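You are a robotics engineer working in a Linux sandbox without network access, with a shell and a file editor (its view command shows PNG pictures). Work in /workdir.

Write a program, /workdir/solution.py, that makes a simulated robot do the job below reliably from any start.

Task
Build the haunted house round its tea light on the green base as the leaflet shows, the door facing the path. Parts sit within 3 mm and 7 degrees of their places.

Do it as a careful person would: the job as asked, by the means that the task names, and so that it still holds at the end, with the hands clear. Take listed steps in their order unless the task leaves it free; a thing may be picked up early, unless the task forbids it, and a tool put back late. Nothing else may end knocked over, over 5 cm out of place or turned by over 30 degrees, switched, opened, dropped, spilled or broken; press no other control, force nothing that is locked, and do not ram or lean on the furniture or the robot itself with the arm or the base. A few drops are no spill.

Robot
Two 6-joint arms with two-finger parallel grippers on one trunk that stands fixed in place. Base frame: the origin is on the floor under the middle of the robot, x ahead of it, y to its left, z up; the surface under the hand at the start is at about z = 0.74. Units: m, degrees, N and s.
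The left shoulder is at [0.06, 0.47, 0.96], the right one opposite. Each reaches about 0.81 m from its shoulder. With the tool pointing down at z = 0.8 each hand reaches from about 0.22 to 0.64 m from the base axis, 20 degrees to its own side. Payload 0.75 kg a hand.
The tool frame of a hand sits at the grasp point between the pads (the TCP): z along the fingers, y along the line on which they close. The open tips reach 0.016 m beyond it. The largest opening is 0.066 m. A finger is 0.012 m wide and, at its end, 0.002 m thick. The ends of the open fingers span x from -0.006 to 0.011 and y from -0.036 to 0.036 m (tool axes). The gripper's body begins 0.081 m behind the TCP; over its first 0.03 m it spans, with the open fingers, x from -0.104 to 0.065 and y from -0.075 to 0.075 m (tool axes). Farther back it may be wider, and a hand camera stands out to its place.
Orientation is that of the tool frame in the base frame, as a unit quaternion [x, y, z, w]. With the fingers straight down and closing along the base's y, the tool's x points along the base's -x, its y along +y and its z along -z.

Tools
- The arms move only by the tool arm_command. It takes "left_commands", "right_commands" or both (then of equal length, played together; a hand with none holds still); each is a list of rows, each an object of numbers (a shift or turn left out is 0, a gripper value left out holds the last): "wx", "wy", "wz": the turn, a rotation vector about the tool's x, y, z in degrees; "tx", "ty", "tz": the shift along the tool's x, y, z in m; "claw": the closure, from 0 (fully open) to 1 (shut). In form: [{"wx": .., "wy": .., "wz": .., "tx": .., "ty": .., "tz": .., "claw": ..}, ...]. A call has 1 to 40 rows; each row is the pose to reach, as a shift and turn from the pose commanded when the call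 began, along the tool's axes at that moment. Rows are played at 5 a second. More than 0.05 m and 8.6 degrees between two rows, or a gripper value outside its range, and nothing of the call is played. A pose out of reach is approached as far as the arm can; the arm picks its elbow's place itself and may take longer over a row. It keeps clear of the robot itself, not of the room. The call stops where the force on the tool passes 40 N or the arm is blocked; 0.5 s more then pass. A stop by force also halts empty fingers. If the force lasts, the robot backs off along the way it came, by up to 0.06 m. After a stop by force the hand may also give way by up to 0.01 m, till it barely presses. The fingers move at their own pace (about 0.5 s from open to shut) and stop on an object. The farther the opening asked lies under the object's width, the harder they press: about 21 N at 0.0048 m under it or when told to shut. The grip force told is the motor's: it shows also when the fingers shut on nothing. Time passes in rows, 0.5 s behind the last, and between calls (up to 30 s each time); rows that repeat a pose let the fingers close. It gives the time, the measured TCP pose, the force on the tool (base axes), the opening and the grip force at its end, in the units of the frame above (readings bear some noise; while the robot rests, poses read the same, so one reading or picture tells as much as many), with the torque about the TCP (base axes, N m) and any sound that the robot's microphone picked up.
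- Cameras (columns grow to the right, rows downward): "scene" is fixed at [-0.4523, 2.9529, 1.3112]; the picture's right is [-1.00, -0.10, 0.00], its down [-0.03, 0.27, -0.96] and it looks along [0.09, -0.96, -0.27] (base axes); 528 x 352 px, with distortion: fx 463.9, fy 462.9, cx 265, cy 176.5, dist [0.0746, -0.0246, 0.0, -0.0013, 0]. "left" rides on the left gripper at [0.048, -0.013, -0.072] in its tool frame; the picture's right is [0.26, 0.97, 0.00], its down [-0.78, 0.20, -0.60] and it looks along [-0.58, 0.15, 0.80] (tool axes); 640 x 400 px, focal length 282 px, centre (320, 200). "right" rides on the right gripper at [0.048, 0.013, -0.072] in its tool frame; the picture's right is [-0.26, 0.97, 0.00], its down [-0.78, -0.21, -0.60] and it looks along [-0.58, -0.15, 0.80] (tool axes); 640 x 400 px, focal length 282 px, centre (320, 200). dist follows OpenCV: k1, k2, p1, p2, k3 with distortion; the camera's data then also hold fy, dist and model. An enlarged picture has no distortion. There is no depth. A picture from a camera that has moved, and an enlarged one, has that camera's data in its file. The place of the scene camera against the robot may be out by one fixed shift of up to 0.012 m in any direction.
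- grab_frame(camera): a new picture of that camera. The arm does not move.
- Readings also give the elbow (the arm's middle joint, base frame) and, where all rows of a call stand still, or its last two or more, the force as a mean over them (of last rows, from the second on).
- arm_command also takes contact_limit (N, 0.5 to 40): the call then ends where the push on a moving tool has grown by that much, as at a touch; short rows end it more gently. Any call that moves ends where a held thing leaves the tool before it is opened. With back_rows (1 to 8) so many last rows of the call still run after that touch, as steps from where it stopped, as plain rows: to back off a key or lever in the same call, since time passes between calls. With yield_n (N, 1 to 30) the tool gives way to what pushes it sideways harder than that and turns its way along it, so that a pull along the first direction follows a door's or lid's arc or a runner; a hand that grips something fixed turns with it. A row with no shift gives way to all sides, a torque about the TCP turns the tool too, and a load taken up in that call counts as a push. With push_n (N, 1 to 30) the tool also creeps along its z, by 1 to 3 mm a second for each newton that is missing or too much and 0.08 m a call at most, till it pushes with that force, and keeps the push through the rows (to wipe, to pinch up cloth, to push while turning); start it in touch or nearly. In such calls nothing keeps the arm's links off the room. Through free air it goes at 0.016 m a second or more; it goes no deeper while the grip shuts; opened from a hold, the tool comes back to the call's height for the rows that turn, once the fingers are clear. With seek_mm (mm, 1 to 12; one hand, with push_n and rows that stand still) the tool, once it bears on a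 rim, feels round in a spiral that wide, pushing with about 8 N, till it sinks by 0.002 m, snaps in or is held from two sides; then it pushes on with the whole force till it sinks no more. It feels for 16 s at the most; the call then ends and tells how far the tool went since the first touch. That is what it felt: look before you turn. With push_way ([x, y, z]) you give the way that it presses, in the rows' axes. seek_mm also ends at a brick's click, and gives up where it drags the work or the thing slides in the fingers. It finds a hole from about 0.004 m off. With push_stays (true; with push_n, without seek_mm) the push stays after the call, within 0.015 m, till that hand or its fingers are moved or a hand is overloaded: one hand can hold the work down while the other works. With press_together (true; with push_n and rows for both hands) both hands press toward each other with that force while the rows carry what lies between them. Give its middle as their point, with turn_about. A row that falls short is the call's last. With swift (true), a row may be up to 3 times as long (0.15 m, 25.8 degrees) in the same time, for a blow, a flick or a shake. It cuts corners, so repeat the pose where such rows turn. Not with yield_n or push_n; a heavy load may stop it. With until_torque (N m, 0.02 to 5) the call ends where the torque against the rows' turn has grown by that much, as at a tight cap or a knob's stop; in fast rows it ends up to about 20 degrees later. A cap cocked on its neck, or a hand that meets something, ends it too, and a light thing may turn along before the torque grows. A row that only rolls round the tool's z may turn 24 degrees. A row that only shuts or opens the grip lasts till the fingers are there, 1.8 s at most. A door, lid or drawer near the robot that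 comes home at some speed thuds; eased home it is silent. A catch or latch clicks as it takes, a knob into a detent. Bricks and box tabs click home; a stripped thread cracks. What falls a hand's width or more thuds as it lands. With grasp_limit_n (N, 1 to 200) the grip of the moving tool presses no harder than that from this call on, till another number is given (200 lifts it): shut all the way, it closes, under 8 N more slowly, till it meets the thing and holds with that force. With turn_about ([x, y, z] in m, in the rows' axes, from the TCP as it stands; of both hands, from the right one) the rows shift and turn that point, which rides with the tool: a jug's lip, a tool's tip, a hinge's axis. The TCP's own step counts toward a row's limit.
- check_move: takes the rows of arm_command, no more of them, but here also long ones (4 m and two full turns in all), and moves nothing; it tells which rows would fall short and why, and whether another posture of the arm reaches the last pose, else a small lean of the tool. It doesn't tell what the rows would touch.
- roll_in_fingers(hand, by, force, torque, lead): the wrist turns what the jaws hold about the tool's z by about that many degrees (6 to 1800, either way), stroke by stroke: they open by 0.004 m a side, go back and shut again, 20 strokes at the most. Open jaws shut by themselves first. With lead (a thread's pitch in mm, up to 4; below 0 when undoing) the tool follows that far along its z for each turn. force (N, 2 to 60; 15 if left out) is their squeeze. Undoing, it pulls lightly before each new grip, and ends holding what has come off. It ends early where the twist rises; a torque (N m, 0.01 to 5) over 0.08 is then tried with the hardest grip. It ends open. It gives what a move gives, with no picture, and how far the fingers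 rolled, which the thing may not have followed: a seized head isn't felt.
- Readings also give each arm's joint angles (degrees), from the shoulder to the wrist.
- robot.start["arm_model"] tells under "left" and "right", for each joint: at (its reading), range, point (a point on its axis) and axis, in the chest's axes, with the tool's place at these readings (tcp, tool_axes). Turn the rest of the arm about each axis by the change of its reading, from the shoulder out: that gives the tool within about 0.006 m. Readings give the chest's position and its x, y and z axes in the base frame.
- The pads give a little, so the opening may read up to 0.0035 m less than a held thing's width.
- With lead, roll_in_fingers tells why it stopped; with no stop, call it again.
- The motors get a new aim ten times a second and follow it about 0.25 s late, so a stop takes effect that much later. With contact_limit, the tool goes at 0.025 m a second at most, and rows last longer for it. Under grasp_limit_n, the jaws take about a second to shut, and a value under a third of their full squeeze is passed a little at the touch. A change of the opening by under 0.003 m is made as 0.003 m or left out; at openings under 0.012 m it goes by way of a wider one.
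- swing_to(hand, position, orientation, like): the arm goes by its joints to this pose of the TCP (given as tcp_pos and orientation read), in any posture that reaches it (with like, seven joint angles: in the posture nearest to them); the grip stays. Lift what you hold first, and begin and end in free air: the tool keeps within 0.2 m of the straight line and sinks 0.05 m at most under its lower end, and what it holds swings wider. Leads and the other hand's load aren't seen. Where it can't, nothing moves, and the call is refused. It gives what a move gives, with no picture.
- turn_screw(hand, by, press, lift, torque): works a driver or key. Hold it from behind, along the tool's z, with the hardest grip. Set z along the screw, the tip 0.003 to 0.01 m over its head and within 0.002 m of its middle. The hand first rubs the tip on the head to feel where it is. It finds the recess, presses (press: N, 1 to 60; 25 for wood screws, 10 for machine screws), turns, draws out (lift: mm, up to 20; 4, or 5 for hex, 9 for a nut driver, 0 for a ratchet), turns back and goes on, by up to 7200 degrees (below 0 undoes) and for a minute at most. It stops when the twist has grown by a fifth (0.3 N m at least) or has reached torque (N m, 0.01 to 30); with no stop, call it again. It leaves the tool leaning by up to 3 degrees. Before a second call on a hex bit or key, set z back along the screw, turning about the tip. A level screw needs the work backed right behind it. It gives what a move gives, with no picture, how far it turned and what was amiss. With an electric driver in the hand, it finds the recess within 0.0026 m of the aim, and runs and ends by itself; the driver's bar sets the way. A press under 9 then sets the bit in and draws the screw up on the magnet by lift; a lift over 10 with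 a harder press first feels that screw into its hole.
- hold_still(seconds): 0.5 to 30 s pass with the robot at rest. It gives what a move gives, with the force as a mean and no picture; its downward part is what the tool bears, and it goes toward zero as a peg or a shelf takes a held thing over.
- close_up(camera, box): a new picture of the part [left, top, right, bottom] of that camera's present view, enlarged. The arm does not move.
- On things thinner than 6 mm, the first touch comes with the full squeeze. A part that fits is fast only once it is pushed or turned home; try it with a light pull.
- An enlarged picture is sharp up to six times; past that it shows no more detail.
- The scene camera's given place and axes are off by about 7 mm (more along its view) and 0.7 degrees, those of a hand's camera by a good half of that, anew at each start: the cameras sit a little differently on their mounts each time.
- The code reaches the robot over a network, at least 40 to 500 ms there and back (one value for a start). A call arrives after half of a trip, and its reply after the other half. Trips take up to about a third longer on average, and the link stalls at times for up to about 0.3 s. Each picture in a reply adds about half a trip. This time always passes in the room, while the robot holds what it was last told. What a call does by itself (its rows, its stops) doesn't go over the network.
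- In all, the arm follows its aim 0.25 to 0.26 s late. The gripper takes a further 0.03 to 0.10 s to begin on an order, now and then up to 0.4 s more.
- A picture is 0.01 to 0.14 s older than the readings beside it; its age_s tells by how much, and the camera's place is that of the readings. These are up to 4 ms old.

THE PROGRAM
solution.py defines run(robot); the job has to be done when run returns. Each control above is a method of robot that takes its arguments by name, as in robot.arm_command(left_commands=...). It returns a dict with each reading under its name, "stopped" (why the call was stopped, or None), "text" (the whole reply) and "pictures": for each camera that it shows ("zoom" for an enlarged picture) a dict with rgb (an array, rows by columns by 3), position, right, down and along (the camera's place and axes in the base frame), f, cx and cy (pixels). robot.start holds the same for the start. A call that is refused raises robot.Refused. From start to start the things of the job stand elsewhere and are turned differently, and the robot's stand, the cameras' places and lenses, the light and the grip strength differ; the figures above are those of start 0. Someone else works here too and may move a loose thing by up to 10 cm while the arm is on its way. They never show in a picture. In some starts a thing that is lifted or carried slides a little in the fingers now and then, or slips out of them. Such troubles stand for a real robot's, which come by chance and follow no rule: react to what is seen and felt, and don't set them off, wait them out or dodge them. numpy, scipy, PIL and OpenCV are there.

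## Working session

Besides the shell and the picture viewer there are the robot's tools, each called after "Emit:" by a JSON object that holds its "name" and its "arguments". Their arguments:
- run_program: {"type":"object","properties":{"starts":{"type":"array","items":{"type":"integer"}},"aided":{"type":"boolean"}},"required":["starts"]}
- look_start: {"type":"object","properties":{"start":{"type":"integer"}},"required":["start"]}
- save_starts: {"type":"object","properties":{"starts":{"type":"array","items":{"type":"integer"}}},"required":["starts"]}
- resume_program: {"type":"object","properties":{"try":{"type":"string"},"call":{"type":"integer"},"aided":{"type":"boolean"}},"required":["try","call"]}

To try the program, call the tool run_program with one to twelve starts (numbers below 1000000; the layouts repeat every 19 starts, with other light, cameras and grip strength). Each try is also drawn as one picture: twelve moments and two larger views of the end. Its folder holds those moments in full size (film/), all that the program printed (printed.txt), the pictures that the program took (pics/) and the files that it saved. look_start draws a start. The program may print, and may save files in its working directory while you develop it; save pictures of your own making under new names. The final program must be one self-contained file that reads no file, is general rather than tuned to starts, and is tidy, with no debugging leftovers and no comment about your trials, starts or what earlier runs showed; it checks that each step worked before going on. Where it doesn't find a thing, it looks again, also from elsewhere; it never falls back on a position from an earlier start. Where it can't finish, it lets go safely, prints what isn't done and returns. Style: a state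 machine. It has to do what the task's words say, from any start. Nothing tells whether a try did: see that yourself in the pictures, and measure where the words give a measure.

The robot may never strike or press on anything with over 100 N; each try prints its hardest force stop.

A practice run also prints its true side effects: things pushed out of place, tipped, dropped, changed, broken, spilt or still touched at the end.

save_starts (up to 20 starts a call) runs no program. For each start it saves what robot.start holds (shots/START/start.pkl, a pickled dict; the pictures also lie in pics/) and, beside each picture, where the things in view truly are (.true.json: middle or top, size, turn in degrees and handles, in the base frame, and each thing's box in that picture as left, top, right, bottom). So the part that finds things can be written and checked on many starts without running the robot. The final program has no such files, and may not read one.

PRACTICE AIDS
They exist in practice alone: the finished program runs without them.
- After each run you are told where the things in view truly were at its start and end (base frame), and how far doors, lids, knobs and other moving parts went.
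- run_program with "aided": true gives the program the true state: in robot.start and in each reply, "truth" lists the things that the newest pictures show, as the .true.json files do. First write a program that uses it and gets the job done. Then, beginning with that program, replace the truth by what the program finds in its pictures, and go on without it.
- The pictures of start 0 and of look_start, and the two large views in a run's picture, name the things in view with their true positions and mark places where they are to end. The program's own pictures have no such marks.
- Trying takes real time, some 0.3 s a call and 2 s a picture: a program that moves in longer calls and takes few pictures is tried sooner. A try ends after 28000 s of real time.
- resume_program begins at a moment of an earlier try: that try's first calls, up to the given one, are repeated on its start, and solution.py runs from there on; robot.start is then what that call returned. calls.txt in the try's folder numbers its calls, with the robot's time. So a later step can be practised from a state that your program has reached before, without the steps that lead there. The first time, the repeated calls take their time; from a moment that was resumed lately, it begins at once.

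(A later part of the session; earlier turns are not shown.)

```bash
cd /workdir; ls; wc -l src/*.py; cat src/build.sh; ls tools tools/data; ls -d /workdir/tries/* 2>/dev/null | tail -5
```

```text
dev
pics
runs
shots
solution.py
src
src_024
src_025
src_026
start0
tools
   131 src/a_geo.py
   146 src/b_shape.py
   150 src/c_body.py
   229 src/d_kit.py
   329 src/e_vis.py
   253 src/f_arm.py
   190 src/g_room.py
   515 src/h_plan.py
   272 src/i_scout.py
   327 src/j_build.py
    27 src/x_noise.py
    37 src/x_survey.py
   104 src/z_record.py
  2710 total
#!/bin/bash
# build.sh [dev]  -> ../solution.py
cd /workdir/src; (cat a_geo.py; for f in b_shape.py c_body.py d_kit.py e_vis.py f_arm.py g_room.py h_plan.py i_scout.py j_build.py ${1:+z_record.py}; do echo; echo; sed '0,/^#---/d' $f; done) > ../solution.py
tools:
armsim.py
arr.py
cal19.pkl
calls.py
cover.py
data
dry.py
ds.py
dump.py
fallen.py
ins.py
lag2.py
lag3.py
lag4.py
lag5.py
lag6.py
lag7.py
lag8.py
lagv.py
pic.py
plot.py
probes.py
radial.py
replay.py
rp.py
show.py
sim.py
t1.py
t10.py
t11.py
t12.py
t13.py
t14.py
t15.py
t16.py
t17.py
t18.py
t19.py
t2.py
t20.py
t21.py
t22.py
t23.py
t24.py
t25.py
t26.py
t27.py
t28.py
t29.py
t3.py
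t30.py
t31.py
t32.py
t33.py
t4.py
t5.py
t6.py
t7.py
t8.py
t9.py
v19.pkl
v19top.pkl

tools/data:
24_38.pkl
24_39.pkl
24_40.pkl
24_42.pkl
24_44.pkl
24_45.pkl
24_46.pkl
24_47.pkl
24_48.pkl
24_49.pkl
26_69.pkl
26_71.pkl
26_72.pkl
26_77.pkl
fall_0_0.pkl
fall_10_0.pkl
fall_11_0.pkl
fall_1_0.pkl
fall_2_0.pkl
fall_3_0.pkl
fall_4_0.pkl
fall_5_0.pkl
fall_6_0.pkl
fall_7_0.pkl
fall_8_0.pkl
fall_9_0.pkl
```

```bash
cd /workdir; cat src/z_record.py; cat src/j_build.py
```

```text
#---
import pickle as _pickle, traceback as _tb, time as _time
_run = run
_T = []
class _Recorder:
    def __init__(self, robot):
        self.robot, self.Refused, self.start = robot, robot.Refused, robot.start
        self.log = [('start', {}, self.strip(robot.start))]
    def strip(self, r):
        r = dict(r); r['pictures'] = {k: {a: b for a, b in p.items() if a != 'rgb'} for k, p in (r.get('pictures') or {}).items()}
        return r
    def __getattr__(self, name):
        def call(**kw):
            try: r = getattr(self.robot, name)(**kw)
            except self.Refused as e:
                self.log.append((name, kw, str(e))); _note('REFUSED ' + str(e)[:200]); raise
            self.log.append((name, kw, self.strip(r)))
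            if r.get('stopped'): _note('STOPPED ' + str(r['stopped'])[:200])
            return r
        return call
def _note(text):
    _T.append(f'{len(_REC.log) - 1:4d} {text}')
def _v(a, k=1000, n=1): return '[' + ' '.join(f'{x * k:.{n}f}' for x in a) + ']'
def _wrap(cls, name, after=None, before=None):
    plain = getattr(cls, name)
    def wrapped(self, *a, **k):
        memo = before(self, *a, **k) if before else None
        out = plain(self, *a, **k)
        if after: after(self, out, memo, *a, **k)
        return out
    setattr(cls, name, wrapped)
def _state(name):
    def before(self):
        m = self.move
        t = next((r['time_s'] for _, _, r in _REC.log[::-1] if isinstance(r, dict) and 'time_s' in r), 0)
        _note(f'== {name} t={t:.0f} cpu={_time.process_time():.0f}' + (f' {m.thing.kind.name} {m.arm.side} cost {m.cost:.2f} tilt {lean_of((m.seat.pose @ m.grip if m.seat else m.pick) @ frame(DOWN)) / DEG:.0f} w {m.width * 1000:.0f}+{(m.opening - m.width) * 1000:.0f} at {_v(m.thing.pose[:3, 3])} {yaw_of(m.thing.pose) / DEG:.0f} to {_v(m.seat.pose[:3, 3]) if m.seat else "hand"}' if name in ('approach', 'offer') else '') + (f' width {m.arm.width * 1000:.1f}' if name in ('carry', 'drag', 'aim') else ''))
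    _wrap(Builder, name, before=before)
for _n in 'survey find_base calibrate search choose approach grasp drag carry offer take_over aim insert release check inspect recover give_up let_go park report'.split(): _state(_n)
def _f(fit): 
    d = untwist(inv(fit.expected) @ fit.pose)
    return f's{fit.share:.2f} n{fit.count} d{_v(d[:3])}{_v(d[3:], 1 / DEG)}'
_FIT = Scout.fit
_wrap(Builder, 'setback', before=lambda s, r, st: _note(f'SETBACK {r}'))
_wrap(Scout, 'fit', lambda s, out, m, things, *a: [_note(f'   fit {t.kind.name}: {_f(f)}') for t, f in zip(things, out)])
_wrap(Scout, 'refit', lambda s, out, m, t, p: _note(f'   refit {t.kind.name} {out} {_v(t.pose[:3, 3])} {yaw_of(t.pose) / DEG:.1f} lean {lean_of(t.pose) / DEG:.1f}'))
_wrap(Scout, 'study', lambda s, out, m, c, p: _note(f'   study {p.side} {out}'))
_wrap(Scout, 'slid', lambda s, out, m, *a: _note(f'   slid {_f(out)}'))
_wrap(Scout, 'gauge', lambda s, out, m, parts, p: _note('   gauge ' + ' '.join(f'{int(a)}{int(c)}' for a, b, c in out)))
_wrap(Scout, 'candidates', lambda s, out, m, t, p: _note(f'   cand {t.kind.name} ' + ' | '.join(f'{_v(f.pose[:3, 3], n=0)} l{lean_of(f.pose) / DEG:.0f} s{f.share:.2f} w{f.worth:.1f} t{f.tint(s.room.whole(t)[1]):.2f}' for f in out[:3])))
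_wrap(Scout, 'confirm', lambda s, out, m, t, p: _note(f'   confirm {t.kind.name} {not t.lost} ' + ('' if t.lost else f'{_v(t.pose[:3, 3])} {yaw_of(t.pose) / DEG:.0f} l{lean_of(t.pose) / DEG:.0f}')))
_wrap(Scout, 'match', lambda s, out, m, p, t, at, rests, w, *a: w == 0.03 and _note(f'      match l{lean_of(out.pose) / DEG:.0f} s{out.share:.2f} n{out.count} w{out.worth:.1f} t{out.tint(s.room.whole(t)[1]):.2f}'))
_STEPS = []
_wrap(Arm, 'slide', lambda s, out, m, tip, goal: _STEPS.append((apply(s.pose, tip), s.borne)))
_wrap(Arm, 'home_in', lambda s, out, m, tip, goal, w: _note(f'   homed {_v(apply(s.pose, tip) - goal, n=2)} in {len(_STEPS)}'), lambda *a: _STEPS.clear())
_wrap(Arm, 'lower', lambda s, out, m, tip, goal, e: _note(f'   lower e{e * 1000:.0f} left {out * 1000:.1f} n{len(_STEPS)} ' + ' '.join(f'{_v(p - goal - e * UP)}{f:.1f}' for p, f in _STEPS)), lambda *a: _STEPS.clear())
_wrap(Planner, 'way', lambda s, out, m, arm, g: not out and _note(f'   no way {arm.side} {_v(arm.q, 1 / DEG, 0)} {_v(g, 1 / DEG, 0)}'))
_wrap(Scout, 'try_seats', lambda s, out, m, t: _note(f'   try_seats {t.kind.name} {not t.lost}'))
_wrap(Planner, 'low_route', lambda s, out, m, *a: not out and _note('   no low route'))
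_tumble = tumble
def tumble(pictures, shape, colours, near):
    fits = _tumble(pictures, shape, colours, near); f = max(fits, key=lambda f: f.worth)
    _note(f'      tumble {_v(f.pose[:3, 3])} l{lean_of(f.pose) / DEG:.0f} s{f.share:.2f} n{f.count} w{f.worth:.1f} t{f.tint(colours):.2f}'); return fits
def _truth(arm):
    b = _B[0]; m = b.move; thing, support = m.thing, m.seat.support
    if not _AIDED or not support or thing.kind in (LIGHT, STOREY, ROOF): return
    things = [thing, support]; points = np.vstack([each.points() for each in things])
    pictures = [b.scout.look(arm), b.scout.look(b.room.other(arm), points, 0.012)]; r = _REC.log[-1][2]
    pad = adjoint(inv(thing.place) @ shift(PAD))
    fits = _FIT(b.scout, things, pictures, [pad @ spread((3, 1, 3), (2, 5, 2)) @ pad.T, level_spread(support.pose, 3, 2, 0.7, 0.4)], 2 * MM)
    seat = fits[1].pose @ m.seat.spot
    _note(f'   probe{_STAGE[0]} belief {_v((thing.pose - m.seat.pose)[:3, 3])} seen {_v((fits[0].pose - seat)[:3, 3])} part {_v((fits[0].pose - thing.pose)[:3, 3])} seat {_v((seat - m.seat.pose)[:3, 3])} rot {_v(untwist(inv(seat) @ fits[0].pose)[3:], 1 / DEG)} s{fits[0].share:.2f} {fits[1].share:.2f}')
    _TR.append(dict(call=len(_REC.log) - 1, truth=r.get('truth'), kind=thing.kind.name, pose=thing.pose, seat=m.seat.pose, base=b.room.base.pose, support=support.pose, seen=[f.pose for f in fits], spot=m.seat.spot, tool=arm.pose, side=arm.side, borne=arm.borne, stage=_STAGE[0], eye=pictures[1].eye))
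_TR, _B, _STAGE, _AIDED = [], [], [0], False
_wrap(Builder, '__init__', lambda s, *a: _B.append(s))
def _st(k, arm): _STAGE[0] = k; _truth(arm)
_wrap(Arm, 'lower', lambda s, out, m, *a: _st(2, s), lambda s, *a: _st(1, s))
_DROPS = 3
def _inject(robot):
    rng = np.random.default_rng(int(abs(robot.start['left_tcp_pos'][0] * 1e4 + robot.start['pictures']['left']['rgb'].mean() * 1e3)))
    kinds = [POST, WALL, DOOR, CHIMNEY, BAT, TREE, STONE]
    due = [kinds[k] for k in rng.permutation(len(kinds))[:_DROPS]]; play = Arm.play
    def dropping(self, aims, opening=None):
        if self.load and self.load.kind in due and len(aims) >= 9 and norm((aims[-1] - aims[0])[:2, 3]) > 0.06:
            due.remove(self.load.kind); k = int(rng.integers(1, min(len(aims), 37) - 2)); part = aims[:k + 3]
            values = (untwist(inv(self.aim) @ part) / np.r_[1, 1, 1, DEG, DEG, DEG]).round(7).tolist()
            rows = [dict(zip(('tx', 'ty', 'tz', 'wx', 'wy', 'wz'), v)) for v in values]
            for row in rows[k:]: row['claw'] = float(np.clip(1 - (self.opening + 0.008) / WIDEST, 0, 1))
            self.note(self.robot.arm_command(**{self.side + '_commands': rows})); self.aim = part[-1]
            at = self.chain.tool(self.plain.joints(part[k])) @ self.load.place
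            _note(f'DROPPED {self.load.kind.name} row {k}/{len(aims)} at {_v(at[:3, 3])}'); print('test drop', self.load.kind.name, _v(at[:3, 3], n=0))
            opening = self.opening; self.note(self.robot.arm_command(**{self.side + '_commands': [{'claw': 1.0}]})); self.swing(self.q)
            raise Trouble('dropped')
        return play(self, aims, opening)
    Arm.play = dropping
def run(robot):
    global _REC, _AIDED
    _AIDED = 'truth' in robot.start
    if _DROPS: _inject(robot)
    _REC = rec = _Recorder(robot)
    try: _run(rec)
    except Exception: print(_tb.format_exc()[-900:]); _note(_tb.format_exc())
    finally:
        if type(robot).__name__ != 'Replay':
            _pickle.dump(rec.log, open('log.pkl', 'wb')); _pickle.dump(_TR, open('truth.pkl', 'wb')); open('trace.txt', 'w').write('\n'.join(_T) + '\n')
from i_scout import *
#---
# ---------------------------------------------------------------- the job

class Builder:
    """The state machine: each state does one step, checks it, and returns the next state."""

    PATIENCE = 16                               # setbacks, or moves, borne before the next part sits
    NUDGES = np.array([(0, 0), (0, 0), (1, 0), (-1, 0), (0, 1), (0, -1)]) * 0.9 * MM

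    def __init__(self, robot):
        self.refused, self.calibration = robot.Refused, Calibration()
        self.room = Room([Arm(robot, side, self.calibration) for side in SIDES])
        self.planner = Planner(self.room)
        self.scout = Scout(self.room, self.planner)
        self.pictures = []                      # wide ones, not yet searched
        self.chores, self.ready = [], False     # the moves that make the site ready, and whether it is
        self.move, self.attempts, self.setbacks, self.ending = Move(), 0, 0, False

    def run(self):
        state = self.survey
        while state:
            try:
                state = state()
            except (Trouble, self.refused) as trouble:
                if state in (self.approach, self.grasp, self.offer, self.take_over):
                    self.planner.shun(self.move)
                state = self.setback(trouble, self.recover)

    def setback(self, reason, state):
        print(f'Setback: {reason}')
        self.setbacks += 1
        if self.setbacks > self.PATIENCE + 4:
            return self.let_go
        return self.give_up if self.setbacks > self.PATIENCE and not self.ending else state

    # ---- getting to know the table

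    def survey(self):
        """Takes wide pictures of the whole table."""
        self.calibration.forget()
        self.pictures = []
        for thing in self.room.things:
            thing.lost = thing.parent is None
        for arm in self.room.arms:
            arm.swing(aside(arm))
        for arm in self.room.arms:
            for posture in overviews(arm)[::-1]:
                arm.travel([posture])
                self.pictures.append(self.scout.look(arm))
        return self.find_base

    def find_base(self):
        base = self.room.base
        for pictures in self.scout.sweep(self.pictures):
            fits = [self.scout.match(picture, base, at, BASE.rests, 0.06, (20, 4, 20, 4)) for picture in pictures
                    for at in picture.hints(BASE.shape, BASE.colours, self.room.cells)]
            fit = max(fits, key=lambda fit: fit.worth, default=None)
            if fit and fit.worth > 4:
                base.put(levelled(fit.pose))
                return self.calibrate
        return self.give_up

    def calibrate(self):
        """Finds the arms' errors from views of the base."""
        for picture in self.pictures:
            self.scout.study(self.calibration, picture)
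        if not all(self.scout.calibrate(self.calibration, arm) for arm in self.room.arms):
            return self.setback('the views of the base disagree', self.survey)
        for picture in self.pictures:
            chain = self.calibration.chains[picture.side]
            picture.put(chain.tool(picture.q), chain.mount)
        return self.search

    def search(self):
        """Looks for all that is lost."""
        room, scout, lost = self.room, self.scout, [thing for thing in self.room.things if thing.lost]
        known = [thing for thing in lost if thing.place is not None]
        rounds = scout.sweep(self.pictures, [thing.pose[:3, 3] for thing in known])
        self.pictures, self.chores, scout.refuted = [], [], []
        for thing in known:
            scout.try_seats(thing)
        while any(thing.lost for thing in lost):
            pictures = next(rounds, None)
            if pictures is None:
                return self.give_up
            for thing in lost:
                if thing.lost:
                    scout.seek(thing, pictures)
            room.chart(pictures)
        return self.choose

    # ---- moving a thing

    def choose(self):
        """Decides what to move next."""
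        room, planner = self.room, self.planner
        if any(thing.lost for thing in room.things):
            return self.search
        if room.holder():
            return self.carry
        if not room.steps_left():
            return self.inspect
        fresh = not (self.ready or self.chores)
        if fresh:
            self.chores = planner.arrangement()
        self.move = self.chores[0] if self.chores else planner.next_move(room.steps_left()[0])
        self.ready = bool(self.move) and not self.chores
        if not self.move and not fresh:
            return self.choose
        self.attempts += 1
        return self.approach if self.move and self.attempts <= self.PATIENCE else self.give_up

    def approach(self):
        """Brings the hand over the thing and looks whether that is still where it was."""
        move, planner = self.move, self.planner
        arm, root, before = move.arm, move.thing.root, move.pick
        planner.go(arm, planner.hover(move))
        planner.watch(move)
        if not self.scout.recheck(root, arm):
            return self.setback(f'the {root.kind.name} is not where it was', self.search)
        moved = untwist(inv(before) @ move.pick)
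        if norm(moved[:3]) > 6 * MM or norm(moved[3:]) > 8 * DEG:
            self.chores = []
            return self.setback(f'the {root.kind.name} has moved', self.choose)
        return self.grasp

    def grasp(self):
        move = self.move
        arm, thing = move.arm, move.thing
        arm.grip(move.opening)
        depth = apply(thing.pose, thing.shape.corners)[:, 2].max() - apply(move.pick, fingertips(0.0))[:, 2].min()
        start = drawn(move.pick, np.clip(depth + 4 * MM, 16 * MM, 30 * MM))
        self.planner.go(arm, arm.chain.joints(start))
        arm.home_in(PAD, apply(start, PAD), (move.opening - move.width) / 4)
        if self.pinch(move):
            return self.drag if thing is self.room.base else self.carry
        if arm.width < 1.5 * MM and self.setbacks > 1:
            thing.lose()
        arm.grip(move.opening)
        raise Trouble(f'the {thing.kind.name} was not gripped well')

    def pinch(self, move):
        """Closes the hand on the thing and tells whether it holds. The pads centre it and line it up."""
        arm, pad = move.arm, move.pick @ shift(PAD)
        arm.home_in(PAD, pad[:3, 3], min(MM, (move.opening - move.width) / 6))
        if norm(apply(arm.pose, PAD) - pad[:3, 3]) < 4 * MM:
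            arm.grip(0)
            if max(move.width - 4 * MM, 1.5 * MM) < arm.width < move.width + 2.5 * MM:
                slip = untwist(inv(arm.pose @ shift(PAD)) @ pad) * [1, 0, 1, 0, 1, 0]
                move.thing.put(arm.pose @ shift(PAD) @ twist(slip) @ inv(move.grip @ shift(PAD)), arm)
                arm.load = move.thing
        return bool(arm.load)

    def drag(self):
        """Slides the base over the table."""
        move = self.move
        move.arm.travel(move.arm.chain.joints(move.way[1:] @ inv(move.thing.place)), 0.009)
        move.arm.relax()
        return self.release

    def carry(self):
        """Brings the held part over its seat, or else over one that this hold allows."""
        planner, arm = self.planner, self.room.holder()
        seats = [seat for seat in self.room.steps_left()[0] if seat.kind is arm.load.kind and not self.ending]
        meant = [self.move.seat] if self.move.seat and not self.ending else []
        move = planner.onward(arm, meant) or planner.onward(arm, seats)
        if not move and seats:
            self.move = planner.handing_over(arm, seats) or self.move
            if self.move.arm is not arm:
                return self.offer
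        move = move or planner.onward(arm, planner.stops(arm.load))
        if not move:
            raise Trouble(f'there is no place for the {arm.load.kind.name}')
        move.thing.place, move.turn, self.move = move.thing.place @ move.turn, np.eye(4), move
        planner.go(arm, arm.chain.joints(raised(move.seat.pose @ move.grip, move.seat.entry + 0.03)))
        planner.watch(move)
        return self.aim

    def offer(self):
        """Holds the part out to the other hand, which comes up and looks at it."""
        move, giver = self.move, self.room.holder()
        self.planner.go(giver, move.offer)
        move.arm.grip(move.opening)
        self.planner.go(move.arm, move.arm.chain.joints(backed(move.pick)))
        if not all(self.scout.sight(giver, None)):
            raise Trouble(f'the {move.thing.kind.name} is not seen in the hand')
        apart = untwist(inv(backed(move.pick)) @ move.arm.pose)
        if norm(apart[:3]) > 0.015 or norm(apart[3:]) > 12 * DEG:
            return self.setback(f'the {move.thing.kind.name} has turned in the hand', self.carry)
        return self.take_over

    def take_over(self):
        """The other hand grips the part, and the first lets go and draws back."""
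        move, giver = self.move, self.room.holder()
        try:
            move.arm.glide(move.pick)
            if not self.pinch(move):
                raise Trouble(f'the {move.thing.kind.name} was not taken over')
        finally:
            empty = giver if move.arm.load else move.arm
            empty.load = None
            empty.grip(min(giver.opening + self.planner.LOOSE, WIDEST) if empty is giver else move.opening)
            empty.glide(backed(empty.pose))
        giver.grip(WIDEST)
        self.attempts += 1
        return self.carry if self.attempts <= self.PATIENCE else self.give_up

    def aim(self):
        """Measures the part against its seat."""
        move, used = self.move, []
        for _ in range(3):
            part_seen, seat_seen = self.scout.sight(move.arm, move.seat.support)
            if part_seen and seat_seen:
                return self.insert if self.planner.onward(move.arm, [move.seat]) else self.carry
            used.append(self.room.other(move.arm).view().eye)
            self.planner.watch(move, used)
        if seat_seen:
            return self.insert
        move.seat.support.root.lose()
        return self.setback(f'the {move.seat.support.kind.name} is not where it was', self.search)

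    def insert(self):
        """Lowers the part into its seat and feels whether it goes all the way."""
        arm, thing, seat = self.move.arm, self.move.thing, self.move.seat
        tip, goal = thing.place[:3, 3], seat.pose[:3, 3] + np.r_[self.NUDGES[self.setbacks % len(self.NUDGES)], 0]
        arm.travel(arm.chain.joints(raised(seat.pose @ inv(thing.place), seat.entry + np.array([24, 14]) * MM)), 0.008)
        left, most = arm.lower(tip, goal, seat.entry), np.clip(seat.entry - 4 * MM, 2 * MM, 7 * MM)
        if 3 * MM < left < most:
            self.scout.sight(arm, seat.support)
            left = (thing.pose - seat.pose)[2, 3]
        if left < most:
            return self.release
        self.planner.rise(arm, 0.02)
        return self.setback(f'the {thing.kind.name} did not go in', self.carry)

    def release(self):
        move = self.move
        arm, thing = move.arm, move.thing
        if thing is self.room.base:
            thing.put(levelled(thing.pose))
        else:
            thing.settle(move.seat)
        arm.load = None
        arm.grip(move.opening)
        self.planner.withdraw(arm)
        arm.grip(WIDEST)
        if self.chores and thing is self.chores[0].thing:
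            self.chores.pop(0)
            self.ready = not self.chores
        return self.give_up if self.ending else self.check

    def check(self):
        """Looks whether the thing has stayed where it was put."""
        scout, arm, thing = self.scout, self.move.arm, self.move.thing
        if not thing.parent:
            scout.recheck(thing, arm)
            return self.choose
        points = np.r_[thing.points(), thing.parent.points()]
        pictures = [scout.look(arm), scout.look(self.room.other(arm), points, 0.012)]
        if not scout.verify(thing, pictures):
            return self.setback(f'the {thing.kind.name} does not sit well', self.choose)
        if thing not in self.room.spare(thing.kind):
            self.setbacks, self.attempts, self.planner.shunned = 0, 0, []
        return self.choose

    # ---- the end, and trouble

    def inspect(self):
        """Looks the whole house over from two sides."""
        room, scout = self.room, self.scout
        house, pictures = room.stack(room.base), []
        points = np.vstack([thing.points(8) for thing in house])
        for _ in range(2):
            pictures.append(scout.close_look(points, house, [picture.eye for picture in pictures]))
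        for part, (seen, _, sits) in zip(house[1:], scout.gauge(house[1:], pictures)):
            doubtful = part.kind in (CHIMNEY, BAT, TREE, STONE) and not (seen and sits)
            if doubtful and not scout.verify(part, [scout.close_look(part.points(), [part])]):
                return self.setback(f'the {part.kind.name} has shifted', self.choose)
        return self.park

    def recover(self):
        """Frees the arms after a move that went wrong."""
        for arm in self.room.arms:
            if arm.load and (arm.load is self.room.base or not arm.holds()):
                arm.load.lose()
                arm.load, opening = None, arm.opening + self.planner.TIGHT
                arm.grip(min(opening, WIDEST))
            self.planner.rise(arm, 0.02)
            if not arm.load:
                arm.grip(WIDEST)
        self.chores = []
        if self.ending:
            return self.give_up
        return self.choose if self.calibration.views else self.survey

    def give_up(self):
        """Sets down what a hand still holds."""
        self.ending = True
        return self.carry if self.room.holder() else self.park

    def let_go(self):
        """The last resort: lowers what is still held till something bears it, and opens the hand."""
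        arm = self.room.holder()
        if arm:
            with contextlib.suppress(Trouble, self.refused):
                corners = apply(arm.load.pose, arm.load.shape.corners)
                lowest = corners[corners[:, 2].argmin()]
                arm.lower(apply(inv(arm.pose), lowest), np.r_[lowest[:2], TABLE], np.inf)
                arm.load = None
                arm.grip(WIDEST)
                arm.glide(backed(arm.pose))
        return self.report

    def park(self):
        self.ending = True
        for arm in self.room.arms:
            self.planner.go(arm, aside(arm))
        return self.report

    def report(self):
        missing = [seat.kind.name for step in self.room.steps_left() for seat in step]
        print('Not done: ' + ', '.join(missing) + '.' if missing else 'The house is built.')


def run(robot):
    Builder(robot).run()
```

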